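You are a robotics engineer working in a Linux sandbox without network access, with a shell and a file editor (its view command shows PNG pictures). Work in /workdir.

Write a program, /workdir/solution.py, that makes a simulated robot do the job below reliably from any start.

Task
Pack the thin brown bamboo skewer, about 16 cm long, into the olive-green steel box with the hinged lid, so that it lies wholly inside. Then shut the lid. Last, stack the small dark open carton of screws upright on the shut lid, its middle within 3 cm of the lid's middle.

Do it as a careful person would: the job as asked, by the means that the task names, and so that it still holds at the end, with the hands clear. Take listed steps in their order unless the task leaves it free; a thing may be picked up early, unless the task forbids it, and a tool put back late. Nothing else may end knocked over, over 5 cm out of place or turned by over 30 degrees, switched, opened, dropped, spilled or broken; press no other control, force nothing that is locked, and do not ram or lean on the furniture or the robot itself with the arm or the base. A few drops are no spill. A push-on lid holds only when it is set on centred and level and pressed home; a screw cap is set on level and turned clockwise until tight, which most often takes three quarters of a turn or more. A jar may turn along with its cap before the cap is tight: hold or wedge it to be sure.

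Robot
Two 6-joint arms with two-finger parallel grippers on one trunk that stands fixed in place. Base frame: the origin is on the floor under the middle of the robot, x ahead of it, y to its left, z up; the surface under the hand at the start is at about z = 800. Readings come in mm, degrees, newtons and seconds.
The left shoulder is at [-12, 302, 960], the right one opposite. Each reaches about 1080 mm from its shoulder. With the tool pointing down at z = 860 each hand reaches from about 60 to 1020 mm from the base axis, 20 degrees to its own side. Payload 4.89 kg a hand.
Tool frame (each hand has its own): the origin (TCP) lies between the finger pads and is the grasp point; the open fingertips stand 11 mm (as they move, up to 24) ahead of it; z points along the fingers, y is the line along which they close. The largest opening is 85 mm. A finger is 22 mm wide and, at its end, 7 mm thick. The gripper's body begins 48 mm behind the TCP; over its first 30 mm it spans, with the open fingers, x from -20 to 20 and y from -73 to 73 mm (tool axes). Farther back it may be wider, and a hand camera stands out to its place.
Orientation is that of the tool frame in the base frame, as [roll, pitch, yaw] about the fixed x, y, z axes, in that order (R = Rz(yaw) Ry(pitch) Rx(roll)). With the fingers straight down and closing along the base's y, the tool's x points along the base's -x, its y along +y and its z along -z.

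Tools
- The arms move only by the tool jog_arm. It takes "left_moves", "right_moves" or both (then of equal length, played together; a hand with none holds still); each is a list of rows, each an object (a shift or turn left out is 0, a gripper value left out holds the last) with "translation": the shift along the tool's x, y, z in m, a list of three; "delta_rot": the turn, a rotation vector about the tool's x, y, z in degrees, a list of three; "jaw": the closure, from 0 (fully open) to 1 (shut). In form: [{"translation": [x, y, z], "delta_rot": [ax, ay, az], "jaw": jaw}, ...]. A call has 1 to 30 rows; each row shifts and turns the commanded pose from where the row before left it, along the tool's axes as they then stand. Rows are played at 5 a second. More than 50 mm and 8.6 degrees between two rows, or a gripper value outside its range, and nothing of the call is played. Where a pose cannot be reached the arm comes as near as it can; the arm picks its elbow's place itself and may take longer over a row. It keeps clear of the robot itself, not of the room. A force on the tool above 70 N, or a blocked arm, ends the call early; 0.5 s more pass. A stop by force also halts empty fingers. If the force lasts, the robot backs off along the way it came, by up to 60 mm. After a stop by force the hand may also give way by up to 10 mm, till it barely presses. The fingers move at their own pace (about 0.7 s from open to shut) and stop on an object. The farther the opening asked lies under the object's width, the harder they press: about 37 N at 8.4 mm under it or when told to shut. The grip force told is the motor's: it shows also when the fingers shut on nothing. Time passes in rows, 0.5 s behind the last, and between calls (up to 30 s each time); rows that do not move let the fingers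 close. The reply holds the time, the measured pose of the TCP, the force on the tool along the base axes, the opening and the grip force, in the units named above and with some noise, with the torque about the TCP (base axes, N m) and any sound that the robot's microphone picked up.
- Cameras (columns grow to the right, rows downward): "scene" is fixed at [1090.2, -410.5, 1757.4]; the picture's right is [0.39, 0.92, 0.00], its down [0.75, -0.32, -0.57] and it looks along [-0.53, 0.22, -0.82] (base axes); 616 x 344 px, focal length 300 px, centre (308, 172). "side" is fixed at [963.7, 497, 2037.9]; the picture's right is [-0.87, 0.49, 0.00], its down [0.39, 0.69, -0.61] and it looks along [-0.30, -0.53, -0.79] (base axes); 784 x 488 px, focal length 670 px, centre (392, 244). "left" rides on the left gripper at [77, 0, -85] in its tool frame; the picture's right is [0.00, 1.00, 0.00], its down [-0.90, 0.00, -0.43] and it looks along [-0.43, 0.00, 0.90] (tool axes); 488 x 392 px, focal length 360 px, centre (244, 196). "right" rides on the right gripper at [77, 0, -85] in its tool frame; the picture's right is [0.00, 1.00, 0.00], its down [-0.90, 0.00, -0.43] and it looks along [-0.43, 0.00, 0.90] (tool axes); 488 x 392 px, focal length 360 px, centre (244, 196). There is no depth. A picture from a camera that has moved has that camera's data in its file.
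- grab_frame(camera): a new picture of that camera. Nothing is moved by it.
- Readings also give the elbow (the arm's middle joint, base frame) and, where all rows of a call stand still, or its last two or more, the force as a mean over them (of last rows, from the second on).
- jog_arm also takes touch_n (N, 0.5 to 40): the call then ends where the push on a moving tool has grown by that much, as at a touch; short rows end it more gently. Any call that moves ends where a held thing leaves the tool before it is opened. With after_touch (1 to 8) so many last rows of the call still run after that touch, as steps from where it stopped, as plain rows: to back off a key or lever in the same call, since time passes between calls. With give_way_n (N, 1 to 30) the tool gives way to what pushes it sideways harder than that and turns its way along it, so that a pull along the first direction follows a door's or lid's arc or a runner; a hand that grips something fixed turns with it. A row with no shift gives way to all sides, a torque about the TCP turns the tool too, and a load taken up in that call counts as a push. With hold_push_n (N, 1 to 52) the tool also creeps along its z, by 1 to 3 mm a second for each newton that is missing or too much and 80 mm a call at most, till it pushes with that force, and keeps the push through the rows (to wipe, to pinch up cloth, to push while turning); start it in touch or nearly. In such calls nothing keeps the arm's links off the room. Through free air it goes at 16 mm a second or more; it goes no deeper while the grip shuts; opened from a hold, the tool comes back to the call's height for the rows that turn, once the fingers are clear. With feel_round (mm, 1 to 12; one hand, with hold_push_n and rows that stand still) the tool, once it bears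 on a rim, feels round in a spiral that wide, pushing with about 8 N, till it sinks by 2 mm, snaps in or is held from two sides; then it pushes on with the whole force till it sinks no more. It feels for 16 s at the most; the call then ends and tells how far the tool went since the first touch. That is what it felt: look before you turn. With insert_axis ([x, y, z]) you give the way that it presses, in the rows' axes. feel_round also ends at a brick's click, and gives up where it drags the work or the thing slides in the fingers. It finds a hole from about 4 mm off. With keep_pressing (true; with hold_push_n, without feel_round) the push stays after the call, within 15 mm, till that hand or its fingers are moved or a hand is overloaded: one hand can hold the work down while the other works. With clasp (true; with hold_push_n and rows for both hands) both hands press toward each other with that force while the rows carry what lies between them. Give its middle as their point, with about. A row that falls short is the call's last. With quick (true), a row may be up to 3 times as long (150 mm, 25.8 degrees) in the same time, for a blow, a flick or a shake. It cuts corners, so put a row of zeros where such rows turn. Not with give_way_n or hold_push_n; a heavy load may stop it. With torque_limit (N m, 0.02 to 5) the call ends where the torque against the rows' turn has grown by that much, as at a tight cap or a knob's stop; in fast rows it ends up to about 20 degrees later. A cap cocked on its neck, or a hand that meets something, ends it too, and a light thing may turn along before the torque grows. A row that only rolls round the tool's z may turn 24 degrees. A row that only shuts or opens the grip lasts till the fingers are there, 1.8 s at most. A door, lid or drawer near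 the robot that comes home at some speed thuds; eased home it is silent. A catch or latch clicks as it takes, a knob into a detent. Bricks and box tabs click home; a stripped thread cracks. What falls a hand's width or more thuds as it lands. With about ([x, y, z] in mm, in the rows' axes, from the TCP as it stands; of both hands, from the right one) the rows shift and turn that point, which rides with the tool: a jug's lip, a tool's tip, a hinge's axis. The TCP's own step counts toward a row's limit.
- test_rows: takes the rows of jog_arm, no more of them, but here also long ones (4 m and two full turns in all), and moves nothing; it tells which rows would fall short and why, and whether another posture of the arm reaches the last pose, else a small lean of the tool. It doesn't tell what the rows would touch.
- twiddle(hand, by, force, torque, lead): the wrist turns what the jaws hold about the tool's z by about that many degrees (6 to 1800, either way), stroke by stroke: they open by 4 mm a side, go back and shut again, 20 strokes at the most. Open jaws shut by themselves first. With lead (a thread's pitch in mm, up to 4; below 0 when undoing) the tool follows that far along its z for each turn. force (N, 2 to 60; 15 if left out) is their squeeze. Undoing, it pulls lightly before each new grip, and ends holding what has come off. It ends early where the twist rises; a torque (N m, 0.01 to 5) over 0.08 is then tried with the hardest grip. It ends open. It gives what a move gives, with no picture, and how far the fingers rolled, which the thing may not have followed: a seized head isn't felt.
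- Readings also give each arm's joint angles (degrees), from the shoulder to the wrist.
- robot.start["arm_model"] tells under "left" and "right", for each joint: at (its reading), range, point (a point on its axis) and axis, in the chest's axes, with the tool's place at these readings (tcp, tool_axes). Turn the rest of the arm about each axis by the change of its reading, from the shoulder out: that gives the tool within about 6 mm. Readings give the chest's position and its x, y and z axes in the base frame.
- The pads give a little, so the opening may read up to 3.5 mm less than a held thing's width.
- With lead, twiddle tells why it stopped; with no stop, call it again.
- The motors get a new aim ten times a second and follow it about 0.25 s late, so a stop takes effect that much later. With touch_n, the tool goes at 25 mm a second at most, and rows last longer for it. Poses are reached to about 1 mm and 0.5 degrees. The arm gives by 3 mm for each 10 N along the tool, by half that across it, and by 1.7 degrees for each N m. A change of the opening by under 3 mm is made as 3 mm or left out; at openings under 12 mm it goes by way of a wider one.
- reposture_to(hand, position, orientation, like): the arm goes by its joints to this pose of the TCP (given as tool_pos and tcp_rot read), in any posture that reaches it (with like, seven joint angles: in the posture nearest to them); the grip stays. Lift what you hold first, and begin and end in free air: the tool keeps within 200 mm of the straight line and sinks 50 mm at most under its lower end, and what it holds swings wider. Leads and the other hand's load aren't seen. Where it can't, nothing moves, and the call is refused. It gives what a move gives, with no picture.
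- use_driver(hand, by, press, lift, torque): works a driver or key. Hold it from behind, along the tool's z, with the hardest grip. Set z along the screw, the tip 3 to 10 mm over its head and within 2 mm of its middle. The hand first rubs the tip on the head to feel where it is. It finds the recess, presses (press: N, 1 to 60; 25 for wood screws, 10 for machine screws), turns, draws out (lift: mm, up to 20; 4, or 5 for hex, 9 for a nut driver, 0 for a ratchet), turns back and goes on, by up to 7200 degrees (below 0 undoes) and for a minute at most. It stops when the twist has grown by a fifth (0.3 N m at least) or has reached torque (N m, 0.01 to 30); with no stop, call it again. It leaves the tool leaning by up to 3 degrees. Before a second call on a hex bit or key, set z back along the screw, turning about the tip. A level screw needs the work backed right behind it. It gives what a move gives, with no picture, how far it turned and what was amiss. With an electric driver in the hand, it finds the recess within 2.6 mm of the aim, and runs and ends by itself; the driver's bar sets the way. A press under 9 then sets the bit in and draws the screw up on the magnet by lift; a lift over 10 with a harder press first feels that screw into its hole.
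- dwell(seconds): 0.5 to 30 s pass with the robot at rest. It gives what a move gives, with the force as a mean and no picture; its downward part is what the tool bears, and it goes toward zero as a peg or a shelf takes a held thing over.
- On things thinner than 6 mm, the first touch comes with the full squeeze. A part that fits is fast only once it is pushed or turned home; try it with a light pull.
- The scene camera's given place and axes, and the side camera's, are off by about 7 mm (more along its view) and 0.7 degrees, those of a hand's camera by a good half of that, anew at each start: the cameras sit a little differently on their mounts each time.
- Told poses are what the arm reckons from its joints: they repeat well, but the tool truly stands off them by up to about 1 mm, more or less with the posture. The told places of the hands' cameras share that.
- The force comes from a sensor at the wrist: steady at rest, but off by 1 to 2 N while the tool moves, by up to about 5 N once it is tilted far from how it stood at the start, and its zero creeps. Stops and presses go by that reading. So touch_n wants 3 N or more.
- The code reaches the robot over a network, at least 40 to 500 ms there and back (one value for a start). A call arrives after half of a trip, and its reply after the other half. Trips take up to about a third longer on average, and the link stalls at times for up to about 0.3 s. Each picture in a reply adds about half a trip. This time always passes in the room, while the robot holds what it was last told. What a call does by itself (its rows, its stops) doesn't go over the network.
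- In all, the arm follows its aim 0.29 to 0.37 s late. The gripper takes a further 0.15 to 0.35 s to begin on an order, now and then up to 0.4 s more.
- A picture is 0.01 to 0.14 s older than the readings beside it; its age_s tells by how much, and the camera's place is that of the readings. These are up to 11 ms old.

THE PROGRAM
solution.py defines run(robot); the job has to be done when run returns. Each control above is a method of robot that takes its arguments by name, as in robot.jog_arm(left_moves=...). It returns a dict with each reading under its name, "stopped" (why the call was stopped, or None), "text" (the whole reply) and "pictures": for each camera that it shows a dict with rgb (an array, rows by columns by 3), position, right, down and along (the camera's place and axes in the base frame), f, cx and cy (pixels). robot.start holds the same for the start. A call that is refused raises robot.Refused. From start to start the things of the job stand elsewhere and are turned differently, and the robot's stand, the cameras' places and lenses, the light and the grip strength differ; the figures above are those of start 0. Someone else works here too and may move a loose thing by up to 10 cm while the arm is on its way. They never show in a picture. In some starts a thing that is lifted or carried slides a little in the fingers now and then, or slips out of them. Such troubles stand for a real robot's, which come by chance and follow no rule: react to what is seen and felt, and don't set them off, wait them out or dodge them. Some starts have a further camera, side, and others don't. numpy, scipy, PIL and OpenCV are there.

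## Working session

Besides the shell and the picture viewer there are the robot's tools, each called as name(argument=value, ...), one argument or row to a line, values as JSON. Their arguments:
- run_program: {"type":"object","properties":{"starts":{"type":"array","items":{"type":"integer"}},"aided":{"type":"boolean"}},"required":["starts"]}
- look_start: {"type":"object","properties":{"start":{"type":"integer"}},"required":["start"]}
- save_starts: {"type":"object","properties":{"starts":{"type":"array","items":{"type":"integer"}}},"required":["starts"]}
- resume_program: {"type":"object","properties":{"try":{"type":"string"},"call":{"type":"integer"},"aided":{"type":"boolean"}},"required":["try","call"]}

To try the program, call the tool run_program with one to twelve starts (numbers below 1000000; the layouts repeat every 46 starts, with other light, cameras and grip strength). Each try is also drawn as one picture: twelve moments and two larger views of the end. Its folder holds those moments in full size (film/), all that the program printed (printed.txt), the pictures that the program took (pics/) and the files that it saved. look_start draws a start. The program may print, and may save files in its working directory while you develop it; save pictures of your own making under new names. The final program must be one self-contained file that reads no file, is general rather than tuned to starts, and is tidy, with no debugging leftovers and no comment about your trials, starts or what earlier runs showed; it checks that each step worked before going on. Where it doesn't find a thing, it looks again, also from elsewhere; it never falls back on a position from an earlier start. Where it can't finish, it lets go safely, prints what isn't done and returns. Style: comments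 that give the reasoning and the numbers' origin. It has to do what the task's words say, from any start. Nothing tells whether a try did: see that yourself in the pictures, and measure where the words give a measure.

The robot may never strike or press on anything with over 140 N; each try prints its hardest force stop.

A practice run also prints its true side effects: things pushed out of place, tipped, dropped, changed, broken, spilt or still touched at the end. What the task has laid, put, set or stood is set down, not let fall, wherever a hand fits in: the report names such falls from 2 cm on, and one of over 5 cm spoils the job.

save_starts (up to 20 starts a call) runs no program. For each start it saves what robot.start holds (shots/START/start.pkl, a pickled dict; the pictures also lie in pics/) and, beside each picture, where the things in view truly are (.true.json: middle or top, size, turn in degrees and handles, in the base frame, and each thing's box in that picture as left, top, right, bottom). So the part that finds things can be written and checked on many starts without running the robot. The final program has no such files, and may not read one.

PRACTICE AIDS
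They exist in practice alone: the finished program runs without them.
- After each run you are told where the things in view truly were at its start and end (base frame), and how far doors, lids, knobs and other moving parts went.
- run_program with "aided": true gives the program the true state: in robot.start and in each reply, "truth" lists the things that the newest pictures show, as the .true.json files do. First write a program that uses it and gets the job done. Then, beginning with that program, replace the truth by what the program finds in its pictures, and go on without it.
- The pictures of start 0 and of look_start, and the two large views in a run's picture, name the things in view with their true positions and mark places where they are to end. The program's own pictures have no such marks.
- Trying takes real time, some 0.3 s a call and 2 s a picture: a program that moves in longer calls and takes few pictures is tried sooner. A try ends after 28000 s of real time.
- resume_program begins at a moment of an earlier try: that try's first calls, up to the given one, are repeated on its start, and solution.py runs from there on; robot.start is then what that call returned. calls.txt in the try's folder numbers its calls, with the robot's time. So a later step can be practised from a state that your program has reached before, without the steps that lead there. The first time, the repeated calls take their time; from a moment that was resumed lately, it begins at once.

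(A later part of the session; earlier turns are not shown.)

run_program(
  starts=[62175,62222,62269,62316,62363,62410,62457,62504,62551,62598,62645,62692],
)

```text
start 62175: the program ran to its end; ended at 161 s after 67 calls; force stops 0; side effects: none; picture: runs/061_start62175/film.png
truly, at the start (base frame, mm): long bamboo skewer middle [896.0, -84.0, 802.0], turned -51.0 degrees; steel battery box middle [514.0, 222.0, 842.0], turned 57.0 degrees; battery box lid middle [444.0, 267.0, 949.0], turned to 105.0 degrees (shut 0.0, open 105.0); box of wood screws middle [439.0, -316.0, 826.0], turned -90.0 degrees; arming switch middle [679.0, 470.0, 840.0], slid to 0.0 (shut 0.0, open 10.0); pitch stick middle [723.0, 467.0, 851.0], turned to 0.0 degrees (shut -26.0, open 26.0); beeper switch middle [679.0, 560.0, 840.0], slid to 0.0 (shut 0.0, open 10.0); throttle stick middle [714.0, 553.0, 849.0], turned to -26.0 degrees (shut -26.0, open 26.0); radio power switch middle [727.0, 515.0, 840.0], slid to 0.0 (shut 0.0, open 10.0)
truly, at the end (base frame, mm): long bamboo skewer middle [512.0, 225.0, 806.0], turned 59.0 degrees; steel battery box middle [513.0, 223.0, 842.0], turned 58.0 degrees; battery box lid middle [514.0, 222.0, 890.0], turned to -0.0 degrees (shut 0.0, open 105.0); box of wood screws middle [498.0, 233.0, 917.0], turned 57.0 degrees; anticlockwise spare propeller middle [430.0, -510.0, 803.0], turned -96.0 degrees; clockwise spare propeller middle [490.0, -510.0, 803.0], turned -78.0 degrees
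truly, parts that move: battery box lid turns from 0 (shut) to 105 (open) degrees: 105 at the start, -0 to 105 on the way, -0 at the end; arming switch slides from 0 (shut) to 10 (open) mm: 0 at the start, 0 to 0 on the way, 0 at the end; pitch stick turns from -26 (shut) to 26 (open) degrees: 0 at the start, 0 to 0 on the way, 0 at the end; beeper switch slides from 0 (shut) to 10 (open) mm: 0 at the start, 0 to 0 on the way, 0 at the end; throttle stick turns from -26 (shut) to 26 (open) degrees: -26 at the start, -26 to -26 on the way, -26 at the end; radio power switch slides from 0 (shut) to 10 (open) mm: 0 at the start, 0 to 0 on the way, 0 at the end; front left motor turns from 0 (shut) to 360 (open) degrees: -0 at the start, -0 to -0 on the way, -0 at the end; flight camera turns from 0 (shut) to 50 (open) degrees: 17 at the start, 17 to 17 on the way, 17 at the end
Done: the skewer is packed, the lid shut and the carton stacked on it.

start 62222: the program ran to its end; ended at 161 s after 67 calls; force stops 0; side effects: none; picture: runs/061_start62222/film.png
truly, at the start (base frame, mm): long bamboo skewer middle [896.0, -34.0, 802.0], turned -51.0 degrees; steel battery box middle [527.0, 434.0, 842.0], turned -10.0 degrees; battery box lid middle [542.0, 516.0, 949.0], turned to 105.0 degrees (shut 0.0, open 105.0); box of wood screws middle [495.0, -47.0, 826.0], turned -90.0 degrees; blue battery plug middle [685.0, 171.0, 804.0], turned 0.0 degrees
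truly, at the end (base frame, mm): long bamboo skewer middle [526.0, 434.0, 806.0], turned -11.0 degrees; steel battery box middle [526.0, 434.0, 842.0], turned -10.0 degrees; battery box lid middle [526.0, 432.0, 890.0], turned to -0.0 degrees (shut 0.0, open 105.0); box of wood screws middle [529.0, 453.0, 917.0], turned -11.0 degrees
truly, parts that move: battery box lid turns from 0 (shut) to 105 (open) degrees: 105 at the start, -0 to 105 on the way, -0 at the end; arming switch slides from 0 (shut) to 10 (open) mm: 0 at the start, 0 to 0 on the way, 0 at the end; pitch stick turns from -26 (shut) to 26 (open) degrees: 0 at the start, 0 to 0 on the way, 0 at the end; beeper switch slides from 0 (shut) to 10 (open) mm: 0 at the start, 0 to 0 on the way, 0 at the end; radio power switch slides from 0 (shut) to 10 (open) mm: 0 at the start, 0 to 0 on the way, 0 at the end; throttle stick turns from -26 (shut) to 26 (open) degrees: -26 at the start, -26 to -26 on the way, -26 at the end; front left motor turns from 0 (shut) to 360 (open) degrees: -0 at the start, -0 to -0 on the way, -0 at the end; rear left motor turns from 0 (shut) to 360 (open) degrees: 0 at the start, 0 to 0 on the way, 0 at the end
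Done: the skewer is packed, the lid shut and the carton stacked on it.

start 62269: the program ran to its end; ended at 146 s after 63 calls; force stops 0; side effects: none; picture: runs/061_start62269/film.png
truly, at the start (base frame, mm): long bamboo skewer middle [846.0, -84.0, 802.0], turned -51.0 degrees; steel battery box middle [460.0, 68.0, 842.0], turned -103.0 degrees; battery box lid middle [541.0, 49.0, 949.0], turned to 105.0 degrees (shut 0.0, open 105.0); box of wood screws middle [404.0, -175.0, 826.0], turned -90.0 degrees; flight battery middle [635.0, 250.0, 814.0], turned -90.0 degrees; arming switch middle [629.0, 470.0, 840.0], slid to 0.0 (shut 0.0, open 10.0); red lead of the blue battery middle [646.0, 174.0, 804.0]; pitch stick middle [673.0, 467.0, 851.0], turned to 0.0 degrees (shut -26.0, open 26.0); black lead of the blue battery middle [656.0, 175.0, 803.0]
truly, at the end (base frame, mm): long bamboo skewer middle [459.0, 67.0, 806.0], turned 78.0 degrees; steel battery box middle [460.0, 67.0, 842.0], turned -102.0 degrees; battery box lid middle [457.0, 68.0, 890.0], turned to -0.0 degrees (shut 0.0, open 105.0); box of wood screws middle [477.0, 63.0, 917.0], turned -103.0 degrees; anticlockwise spare propeller middle [380.0, -510.0, 803.0], turned -96.0 degrees; clockwise spare propeller middle [440.0, -510.0, 803.0], turned -78.0 degrees; purple battery plug middle [540.0, -639.0, 804.0], turned 0.0 degrees
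truly, parts that move: battery box lid turns from 0 (shut) to 105 (open) degrees: 105 at the start, -0 to 105 on the way, -0 at the end; arming switch slides from 0 (shut) to 10 (open) mm: 0 at the start, 0 to 0 on the way, 0 at the end; pitch stick turns from -26 (shut) to 26 (open) degrees: 0 at the start, 0 to 0 on the way, 0 at the end; front left motor turns from 0 (shut) to 360 (open) degrees: -0 at the start, -0 to -0 on the way, -0 at the end; rear left motor turns from 0 (shut) to 360 (open) degrees: 0 at the start, 0 to 0 on the way, 0 at the end; flight camera turns from 0 (shut) to 50 (open) degrees: 17 at the start, 17 to 17 on the way, 17 at the end
Done: the skewer is packed, the lid shut and the carton stacked on it.

start 62316: the program ran to its end; ended at 144 s after 66 calls; force stops 0; side effects: none; picture: runs/061_start62316/film.png
truly, at the start (base frame, mm): long bamboo skewer middle [846.0, -34.0, 802.0], turned -51.0 degrees; steel battery box middle [438.0, 441.0, 842.0], turned -51.0 degrees; battery box lid middle [503.0, 493.0, 949.0], turned to 105.0 degrees (shut 0.0, open 105.0); box of wood screws middle [426.0, -155.0, 826.0], turned -90.0 degrees; blue battery plug middle [635.0, 171.0, 804.0], turned 0.0 degrees; red lead of the blue battery middle [646.0, 224.0, 804.0]; black lead of the blue battery middle [656.0, 225.0, 803.0]
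truly, at the end (base frame, mm): long bamboo skewer middle [438.0, 439.0, 806.0], turned 130.0 degrees; steel battery box middle [437.0, 440.0, 842.0], turned -51.0 degrees; battery box lid middle [435.0, 438.0, 890.0], turned to -0.0 degrees (shut 0.0, open 105.0); box of wood screws middle [450.0, 449.0, 917.0], turned -50.0 degrees; purple battery plug middle [540.0, -589.0, 804.0], turned 0.0 degrees
truly, parts that move: battery box lid turns from 0 (shut) to 105 (open) degrees: 105 at the start, -0 to 105 on the way, -0 at the end; beeper switch slides from 0 (shut) to 10 (open) mm: 0 at the start, 0 to 0 on the way, 0 at the end; radio power switch slides from 0 (shut) to 10 (open) mm: 0 at the start, 0 to 0 on the way, 0 at the end; throttle stick turns from -26 (shut) to 26 (open) degrees: -26 at the start, -26 to -26 on the way, -26 at the end; pitch stick turns from -26 (shut) to 26 (open) degrees: 0 at the start, 0 to 0 on the way, 0 at the end; front left motor turns from 0 (shut) to 360 (open) degrees: -0 at the start, -0 to -0 on the way, -0 at the end; rear left motor turns from 0 (shut) to 360 (open) degrees: 0 at the start, 0 to 0 on the way, 0 at the end; flight camera turns from 0 (shut) to 50 (open) degrees: 17 at the start, 17 to 17 on the way, 17 at the end
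Done: the skewer is packed, the lid shut and the carton stacked on it.

start 62363: the program ran to its end; ended at 151 s after 65 calls; force stops 0; side effects: none; picture: runs/061_start62363/film.png
truly, at the start (base frame, mm): long bamboo skewer middle [946.0, -134.0, 802.0], turned -51.0 degrees; steel battery box middle [580.0, 169.0, 842.0], turned -68.0 degrees; battery box lid middle [657.0, 200.0, 949.0], turned to 105.0 degrees (shut 0.0, open 105.0); box of wood screws middle [616.0, -258.0, 826.0], turned -90.0 degrees
truly, at the end (base frame, mm): long bamboo skewer middle [583.0, 165.0, 806.0], turned 112.0 degrees; steel battery box middle [579.0, 169.0, 842.0], turned -68.0 degrees; battery box lid middle [577.0, 168.0, 890.0], turned to -0.0 degrees (shut 0.0, open 105.0); box of wood screws middle [594.0, 176.0, 917.0], turned -69.0 degrees; anticlockwise spare propeller middle [480.0, -560.0, 803.0], turned -96.0 degrees
truly, parts that move: battery box lid turns from 0 (shut) to 105 (open) degrees: 105 at the start, -0 to 105 on the way, -0 at the end; arming switch slides from 0 (shut) to 10 (open) mm: 0 at the start, 0 to 0 on the way, 0 at the end; pitch stick turns from -26 (shut) to 26 (open) degrees: 0 at the start, 0 to 0 on the way, 0 at the end; front left motor turns from 0 (shut) to 360 (open) degrees: -0 at the start, -0 to -0 on the way, -0 at the end; flight camera turns from 0 (shut) to 50 (open) degrees: 17 at the start, 17 to 17 on the way, 17 at the end; radio power switch slides from 0 (shut) to 10 (open) mm: 0 at the start, 0 to 0 on the way, 0 at the end; beeper switch slides from 0 (shut) to 10 (open) mm: 0 at the start, 0 to 0 on the way, 0 at the end; throttle stick turns from -26 (shut) to 26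 (open) degrees: -26 at the start, -26 to -26 on the way, -26 at the end
Done: the skewer is packed, the lid shut and the carton stacked on it.

start 62410: the program ran to its end; ended at 134 s after 63 calls; force stops 0; side effects: none; picture: runs/061_start62410/film.png
truly, at the start (base frame, mm): long bamboo skewer middle [846.0, -84.0, 802.0], turned -51.0 degrees; steel battery box middle [492.0, 63.0, 842.0], turned 90.0 degrees; battery box lid middle [409.0, 63.0, 949.0], turned to 105.0 degrees (shut 0.0, open 105.0); box of wood screws middle [459.0, -241.0, 826.0], turned -90.0 degrees
truly, at the end (base frame, mm): long bamboo skewer middle [495.0, 61.0, 806.0], turned -90.0 degrees; steel battery box middle [494.0, 61.0, 842.0], turned 90.0 degrees; battery box lid middle [497.0, 61.0, 890.0], turned to -0.0 degrees (shut 0.0, open 105.0); box of wood screws middle [478.0, 60.0, 917.0], turned 90.0 degrees; anticlockwise spare propeller middle [380.0, -510.0, 803.0], turned -96.0 degrees; clockwise spare propeller middle [440.0, -510.0, 803.0], turned -78.0 degrees; purple battery plug middle [540.0, -639.0, 804.0], turned 0.0 degrees
truly, parts that move: battery box lid turns from 0 (shut) to 105 (open) degrees: 105 at the start, -0 to 105 on the way, -0 at the end; front left motor turns from 0 (shut) to 360 (open) degrees: -0 at the start, -0 to -0 on the way, -0 at the end; rear left motor turns from 0 (shut) to 360 (open) degrees: 0 at the start, 0 to 0 on the way, 0 at the end; flight camera turns from 0 (shut) to 50 (open) degrees: 17 at the start, 17 to 17 on the way, 17 at the end; quadcopter battery connector turns from -10 (shut) to 60 (open) degrees: -0 at the start, -0 to -0 on the way, -0 at the end; charger go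 key slides from 0 (shut) to 2 (open) mm: -0 at the start, -0 to -0 on the way, -0 at the end
Done: the skewer is packed, the lid shut and the carton stacked on it.

start 62457: the program ran to its end; ended at 144 s after 66 calls; force stops 0; side effects: none; picture: runs/061_start62457/film.png
truly, at the start (base frame, mm): long bamboo skewer middle [896.0, -84.0, 802.0], turned -51.0 degrees; steel battery box middle [550.0, 49.0, 842.0], turned -177.0 degrees; battery box lid middle [554.0, -34.0, 949.0], turned to 105.0 degrees (shut 0.0, open 105.0); box of wood screws middle [579.0, -213.0, 826.0], turned -90.0 degrees
truly, at the end (base frame, mm): long bamboo skewer middle [543.0, 51.0, 806.0], turned 4.0 degrees; steel battery box middle [549.0, 51.0, 842.0], turned -177.0 degrees; battery box lid middle [549.0, 53.0, 890.0], turned to -0.0 degrees (shut 0.0, open 105.0); box of wood screws middle [549.0, 33.0, 917.0], turned -177.0 degrees; anticlockwise spare propeller middle [430.0, -510.0, 803.0], turned -96.0 degrees
truly, parts that move: battery box lid turns from 0 (shut) to 105 (open) degrees: 105 at the start, -0 to 105 on the way, -0 at the end; front left motor turns from 0 (shut) to 360 (open) degrees: -0 at the start, -0 to -0 on the way, -0 at the end; flight camera turns from 0 (shut) to 50 (open) degrees: 17 at the start, 17 to 17 on the way, 17 at the end; arming switch slides from 0 (shut) to 10 (open) mm: 0 at the start, 0 to 0 on the way, 0 at the end; pitch stick turns from -26 (shut) to 26 (open) degrees: 0 at the start, 0 to 0 on the way, 0 at the end
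Done: the skewer is packed, the lid shut and the carton stacked on it.

start 62504: the program ran to its end; ended at 175 s after 72 calls; force stops 0; side effects: none; picture: runs/061_start62504/film.png
truly, at the start (base frame, mm): long bamboo skewer middle [896.0, -84.0, 802.0], turned -51.0 degrees; steel battery box middle [505.0, 56.0, 842.0], turned 161.0 degrees; battery box lid middle [478.0, -23.0, 949.0], turned to 105.0 degrees (shut 0.0, open 105.0); box of wood screws middle [475.0, -207.0, 826.0], turned -90.0 degrees; flight battery middle [685.0, 250.0, 814.0], turned -90.0 degrees
truly, at the end (base frame, mm): long bamboo skewer middle [504.0, 61.0, 806.0], turned -18.0 degrees; steel battery box middle [504.0, 60.0, 842.0], turned 161.0 degrees; battery box lid middle [505.0, 62.0, 890.0], turned to -0.0 degrees (shut 0.0, open 105.0); box of wood screws middle [501.0, 44.0, 917.0], turned 161.0 degrees; anticlockwise spare propeller middle [430.0, -510.0, 803.0], turned -96.0 degrees
truly, parts that move: battery box lid turns from 0 (shut) to 105 (open) degrees: 105 at the start, -0 to 105 on the way, -0 at the end; front left motor turns from 0 (shut) to 360 (open) degrees: -0 at the start, -0 to -0 on the way, -0 at the end; flight camera turns from 0 (shut) to 50 (open) degrees: 17 at the start, 17 to 17 on the way, 17 at the end; pitch stick turns from -26 (shut) to 26 (open) degrees: 0 at the start, 0 to 0 on the way, 0 at the end
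Done: the skewer is packed, the lid shut and the carton stacked on it.

start 62551: the program ran to its end; ended at 176 s after 80 calls; force stops 0; side effects: none; picture: runs/061_start62551/film.png
truly, at the start (base frame, mm): long bamboo skewer middle [846.0, -134.0, 802.0], turned -51.0 degrees; steel battery box middle [464.0, 172.0, 842.0], turned -151.0 degrees; battery box lid middle [504.0, 99.0, 949.0], turned to 105.0 degrees (shut 0.0, open 105.0); box of wood screws middle [375.0, 1.0, 826.0], turned -90.0 degrees; arming switch middle [629.0, 420.0, 840.0], slid to 0.0 (shut 0.0, open 10.0); pitch stick middle [673.0, 417.0, 851.0], turned to 0.0 degrees (shut -26.0, open 26.0); flight battery middle [635.0, 200.0, 814.0], turned -90.0 degrees; beeper switch middle [629.0, 510.0, 840.0], slid to 0.0 (shut 0.0, open 10.0); radio power switch middle [677.0, 465.0, 840.0], slid to 0.0 (shut 0.0, open 10.0); throttle stick middle [664.0, 503.0, 849.0], turned to -26.0 degrees (shut -26.0, open 26.0); radio transmitter middle [669.0, 460.0, 818.0], turned -90.0 degrees; red lead of the blue battery middle [646.0, 124.0, 804.0]
truly, at the end (base frame, mm): long bamboo skewer middle [460.0, 175.0, 806.0], turned 30.0 degrees; steel battery box middle [462.0, 174.0, 842.0], turned -151.0 degrees; battery box lid middle [461.0, 176.0, 890.0], turned to -0.0 degrees (shut 0.0, open 105.0); box of wood screws middle [471.0, 160.0, 917.0], turned -151.0 degrees; anticlockwise spare propeller middle [380.0, -560.0, 803.0], turned -96.0 degrees; clockwise spare propeller middle [440.0, -560.0, 803.0], turned -78.0 degrees; flight battery middle [540.0, -560.0, 814.0], turned -90.0 degrees
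truly, parts that move: battery box lid turns from 0 (shut) to 105 (open) degrees: 105 at the start, -0 to 105 on the way, -0 at the end; arming switch slides from 0 (shut) to 10 (open) mm: 0 at the start, 0 to 0 on the way, 0 at the end; pitch stick turns from -26 (shut) to 26 (open) degrees: 0 at the start, 0 to 0 on the way, 0 at the end; beeper switch slides from 0 (shut) to 10 (open) mm: 0 at the start, 0 to 0 on the way, 0 at the end; radio power switch slides from 0 (shut) to 10 (open) mm: 0 at the start, 0 to 0 on the way, 0 at the end; throttle stick turns from -26 (shut) to 26 (open) degrees: -26 at the start, -26 to -26 on the way, -26 at the end; front left motor turns from 0 (shut) to 360 (open) degrees: -0 at the start, -0 to -0 on the way, -0 at the end; rear left motor turns from 0 (shut) to 360 (open) degrees: 0 at the start, 0 to 0 on the way, 0 at the end
Done: the skewer is packed, the lid shut and the carton stacked on it.

start 62598: the program ran to its end; ended at 166 s after 67 calls; force stops 0; side effects: none; picture: runs/061_start62598/film.png
truly, at the start (base frame, mm): long bamboo skewer middle [896.0, -84.0, 802.0], turned -51.0 degrees; steel battery box middle [544.0, 97.0, 842.0], turned 49.0 degrees; battery box lid middle [481.0, 151.0, 949.0], turned to 105.0 degrees (shut 0.0, open 105.0); box of wood screws middle [607.0, -363.0, 826.0], turned -90.0 degrees; flight battery middle [685.0, 250.0, 814.0], turned -90.0 degrees; red lead of the blue battery middle [696.0, 175.0, 804.0]
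truly, at the end (base frame, mm): long bamboo skewer middle [546.0, 98.0, 806.0], turned -131.0 degrees; steel battery box middle [545.0, 96.0, 842.0], turned 49.0 degrees; battery box lid middle [547.0, 95.0, 890.0], turned to -0.0 degrees (shut 0.0, open 105.0); box of wood screws middle [533.0, 110.0, 917.0], turned 49.0 degrees; anticlockwise spare propeller middle [430.0, -510.0, 803.0], turned -96.0 degrees; clockwise spare propeller middle [490.0, -510.0, 803.0], turned -78.0 degrees
truly, parts that move: battery box lid turns from 0 (shut) to 105 (open) degrees: 105 at the start, -0 to 105 on the way, -0 at the end; front left motor turns from 0 (shut) to 360 (open) degrees: -0 at the start, -0 to -0 on the way, -0 at the end; flight camera turns from 0 (shut) to 50 (open) degrees: 17 at the start, 17 to 17 on the way, 17 at the end; quadcopter battery connector turns from -10 (shut) to 60 (open) degrees: -0 at the start, -0 to -0 on the way, -0 at the end; charger go key slides from 0 (shut) to 2 (open) mm: -0 at the start, -0 to -0 on the way, -0 at the end; charger end key slides from 0 (shut) to 2 (open) mm: -0 at the start, -0 to -0 on the way, -0 at the end
Done: the skewer is packed, the lid shut and the carton stacked on it.

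start 62645: the program ran to its end; ended at 146 s after 65 calls; force stops 0; side effects: none; picture: runs/061_start62645/film.png
truly, at the start (base frame, mm): long bamboo skewer middle [846.0, -34.0, 802.0], turned -51.0 degrees; steel battery box middle [485.0, 169.0, 842.0], turned -93.0 degrees; battery box lid middle [568.0, 165.0, 949.0], turned to 105.0 degrees (shut 0.0, open 105.0); box of wood screws middle [412.0, -43.0, 826.0], turned -90.0 degrees; flight battery middle [635.0, 300.0, 814.0], turned -90.0 degrees; red lead of the blue battery middle [646.0, 224.0, 804.0]; black lead of the blue battery middle [656.0, 225.0, 803.0]; blue battery plug middle [635.0, 171.0, 804.0], turned 0.0 degrees; arming switch middle [629.0, 520.0, 840.0], slid to 0.0 (shut 0.0, open 10.0); pitch stick middle [673.0, 517.0, 851.0], turned to 0.0 degrees (shut -26.0, open 26.0)
truly, at the end (base frame, mm): long bamboo skewer middle [489.0, 170.0, 806.0], turned 85.0 degrees; steel battery box middle [486.0, 170.0, 842.0], turned -93.0 degrees; battery box lid middle [484.0, 170.0, 890.0], turned to -0.0 degrees (shut 0.0, open 105.0); box of wood screws middle [504.0, 170.0, 917.0], turned -93.0 degrees; purple battery plug middle [540.0, -589.0, 804.0], turned 0.0 degrees
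truly, parts that move: battery box lid turns from 0 (shut) to 105 (open) degrees: 105 at the start, -0 to 105 on the way, -0 at the end; arming switch slides from 0 (shut) to 10 (open) mm: 0 at the start, 0 to 0 on the way, 0 at the end; pitch stick turns from -26 (shut) to 26 (open) degrees: 0 at the start, 0 to 0 on the way, 0 at the end; front left motor turns from 0 (shut) to 360 (open) degrees: -0 at the start, -0 to -0 on the way, -0 at the end; rear left motor turns from 0 (shut) to 360 (open) degrees: 0 at the start, 0 to 0 on the way, 0 at the end; flight camera turns from 0 (shut) to 50 (open) degrees: 17 at the start, 17 to 17 on the way, 17 at the end; quadcopter battery connector turns from -10 (shut) to 60 (open) degrees: -0 at the start, -0 to -0 on the way, -0 at the end
Done: the skewer is packed, the lid shut and the carton stacked on it.

start 62692: the program ran to its end; ended at 239 s after 99 calls; force stops 0; side effects: none; picture: runs/061_start62692/film.png
truly, at the start (base frame, mm): long bamboo skewer middle [846.0, -84.0, 802.0], turned -51.0 degrees; steel battery box middle [507.0, 491.0, 842.0], turned 88.0 degrees; battery box lid middle [424.0, 494.0, 949.0], turned to 105.0 degrees (shut 0.0, open 105.0); box of wood screws middle [535.0, 83.0, 826.0], turned -90.0 degrees; blue battery plug middle [635.0, 121.0, 804.0], turned 0.0 degrees; red lead of the blue battery middle [646.0, 174.0, 804.0]
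truly, at the end (base frame, mm): long bamboo skewer middle [513.0, 490.0, 806.0], turned -93.0 degrees; steel battery box middle [508.0, 493.0, 842.0], turned 89.0 degrees; battery box lid middle [510.0, 493.0, 890.0], turned to -0.0 degrees (shut 0.0, open 105.0); box of wood screws middle [490.0, 492.0, 917.0], turned 89.0 degrees; anticlockwise spare propeller middle [380.0, -510.0, 803.0], turned -96.0 degrees; clockwise spare propeller middle [440.0, -510.0, 803.0], turned -78.0 degrees; purple battery plug middle [540.0, -639.0, 804.0], turned 0.0 degrees
truly, parts that move: battery box lid turns from 0 (shut) to 105 (open) degrees: 105 at the start, -0 to 105 on the way, -0 at the end; arming switch slides from 0 (shut) to 10 (open) mm: 0 at the start, 0 to 0 on the way, 0 at the end; beeper switch slides from 0 (shut) to 10 (open) mm: 0 at the start, 0 to 0 on the way, 0 at the end; pitch stick turns from -26 (shut) to 26 (open) degrees: 0 at the start, 0 to 0 on the way, 0 at the end; throttle stick turns from -26 (shut) to 26 (open) degrees: -26 at the start, -26 to -26 on the way, -26 at the end; radio power switch slides from 0 (shut) to 10 (open) mm: 0 at the start, 0 to 0 on the way, 0 at the end; front left motor turns from 0 (shut) to 360 (open) degrees: -0 at the start, -0 to -0 on the way, -0 at the end; rear left motor turns from 0 (shut) to 360 (open) degrees: 0 at the start, 0 to 0 on the way, 0 at the end
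Setback: what the hand held has slipped out.
Setback: what the hand held has slipped out.
Done: the skewer is packed, the lid shut and the carton stacked on it.
```

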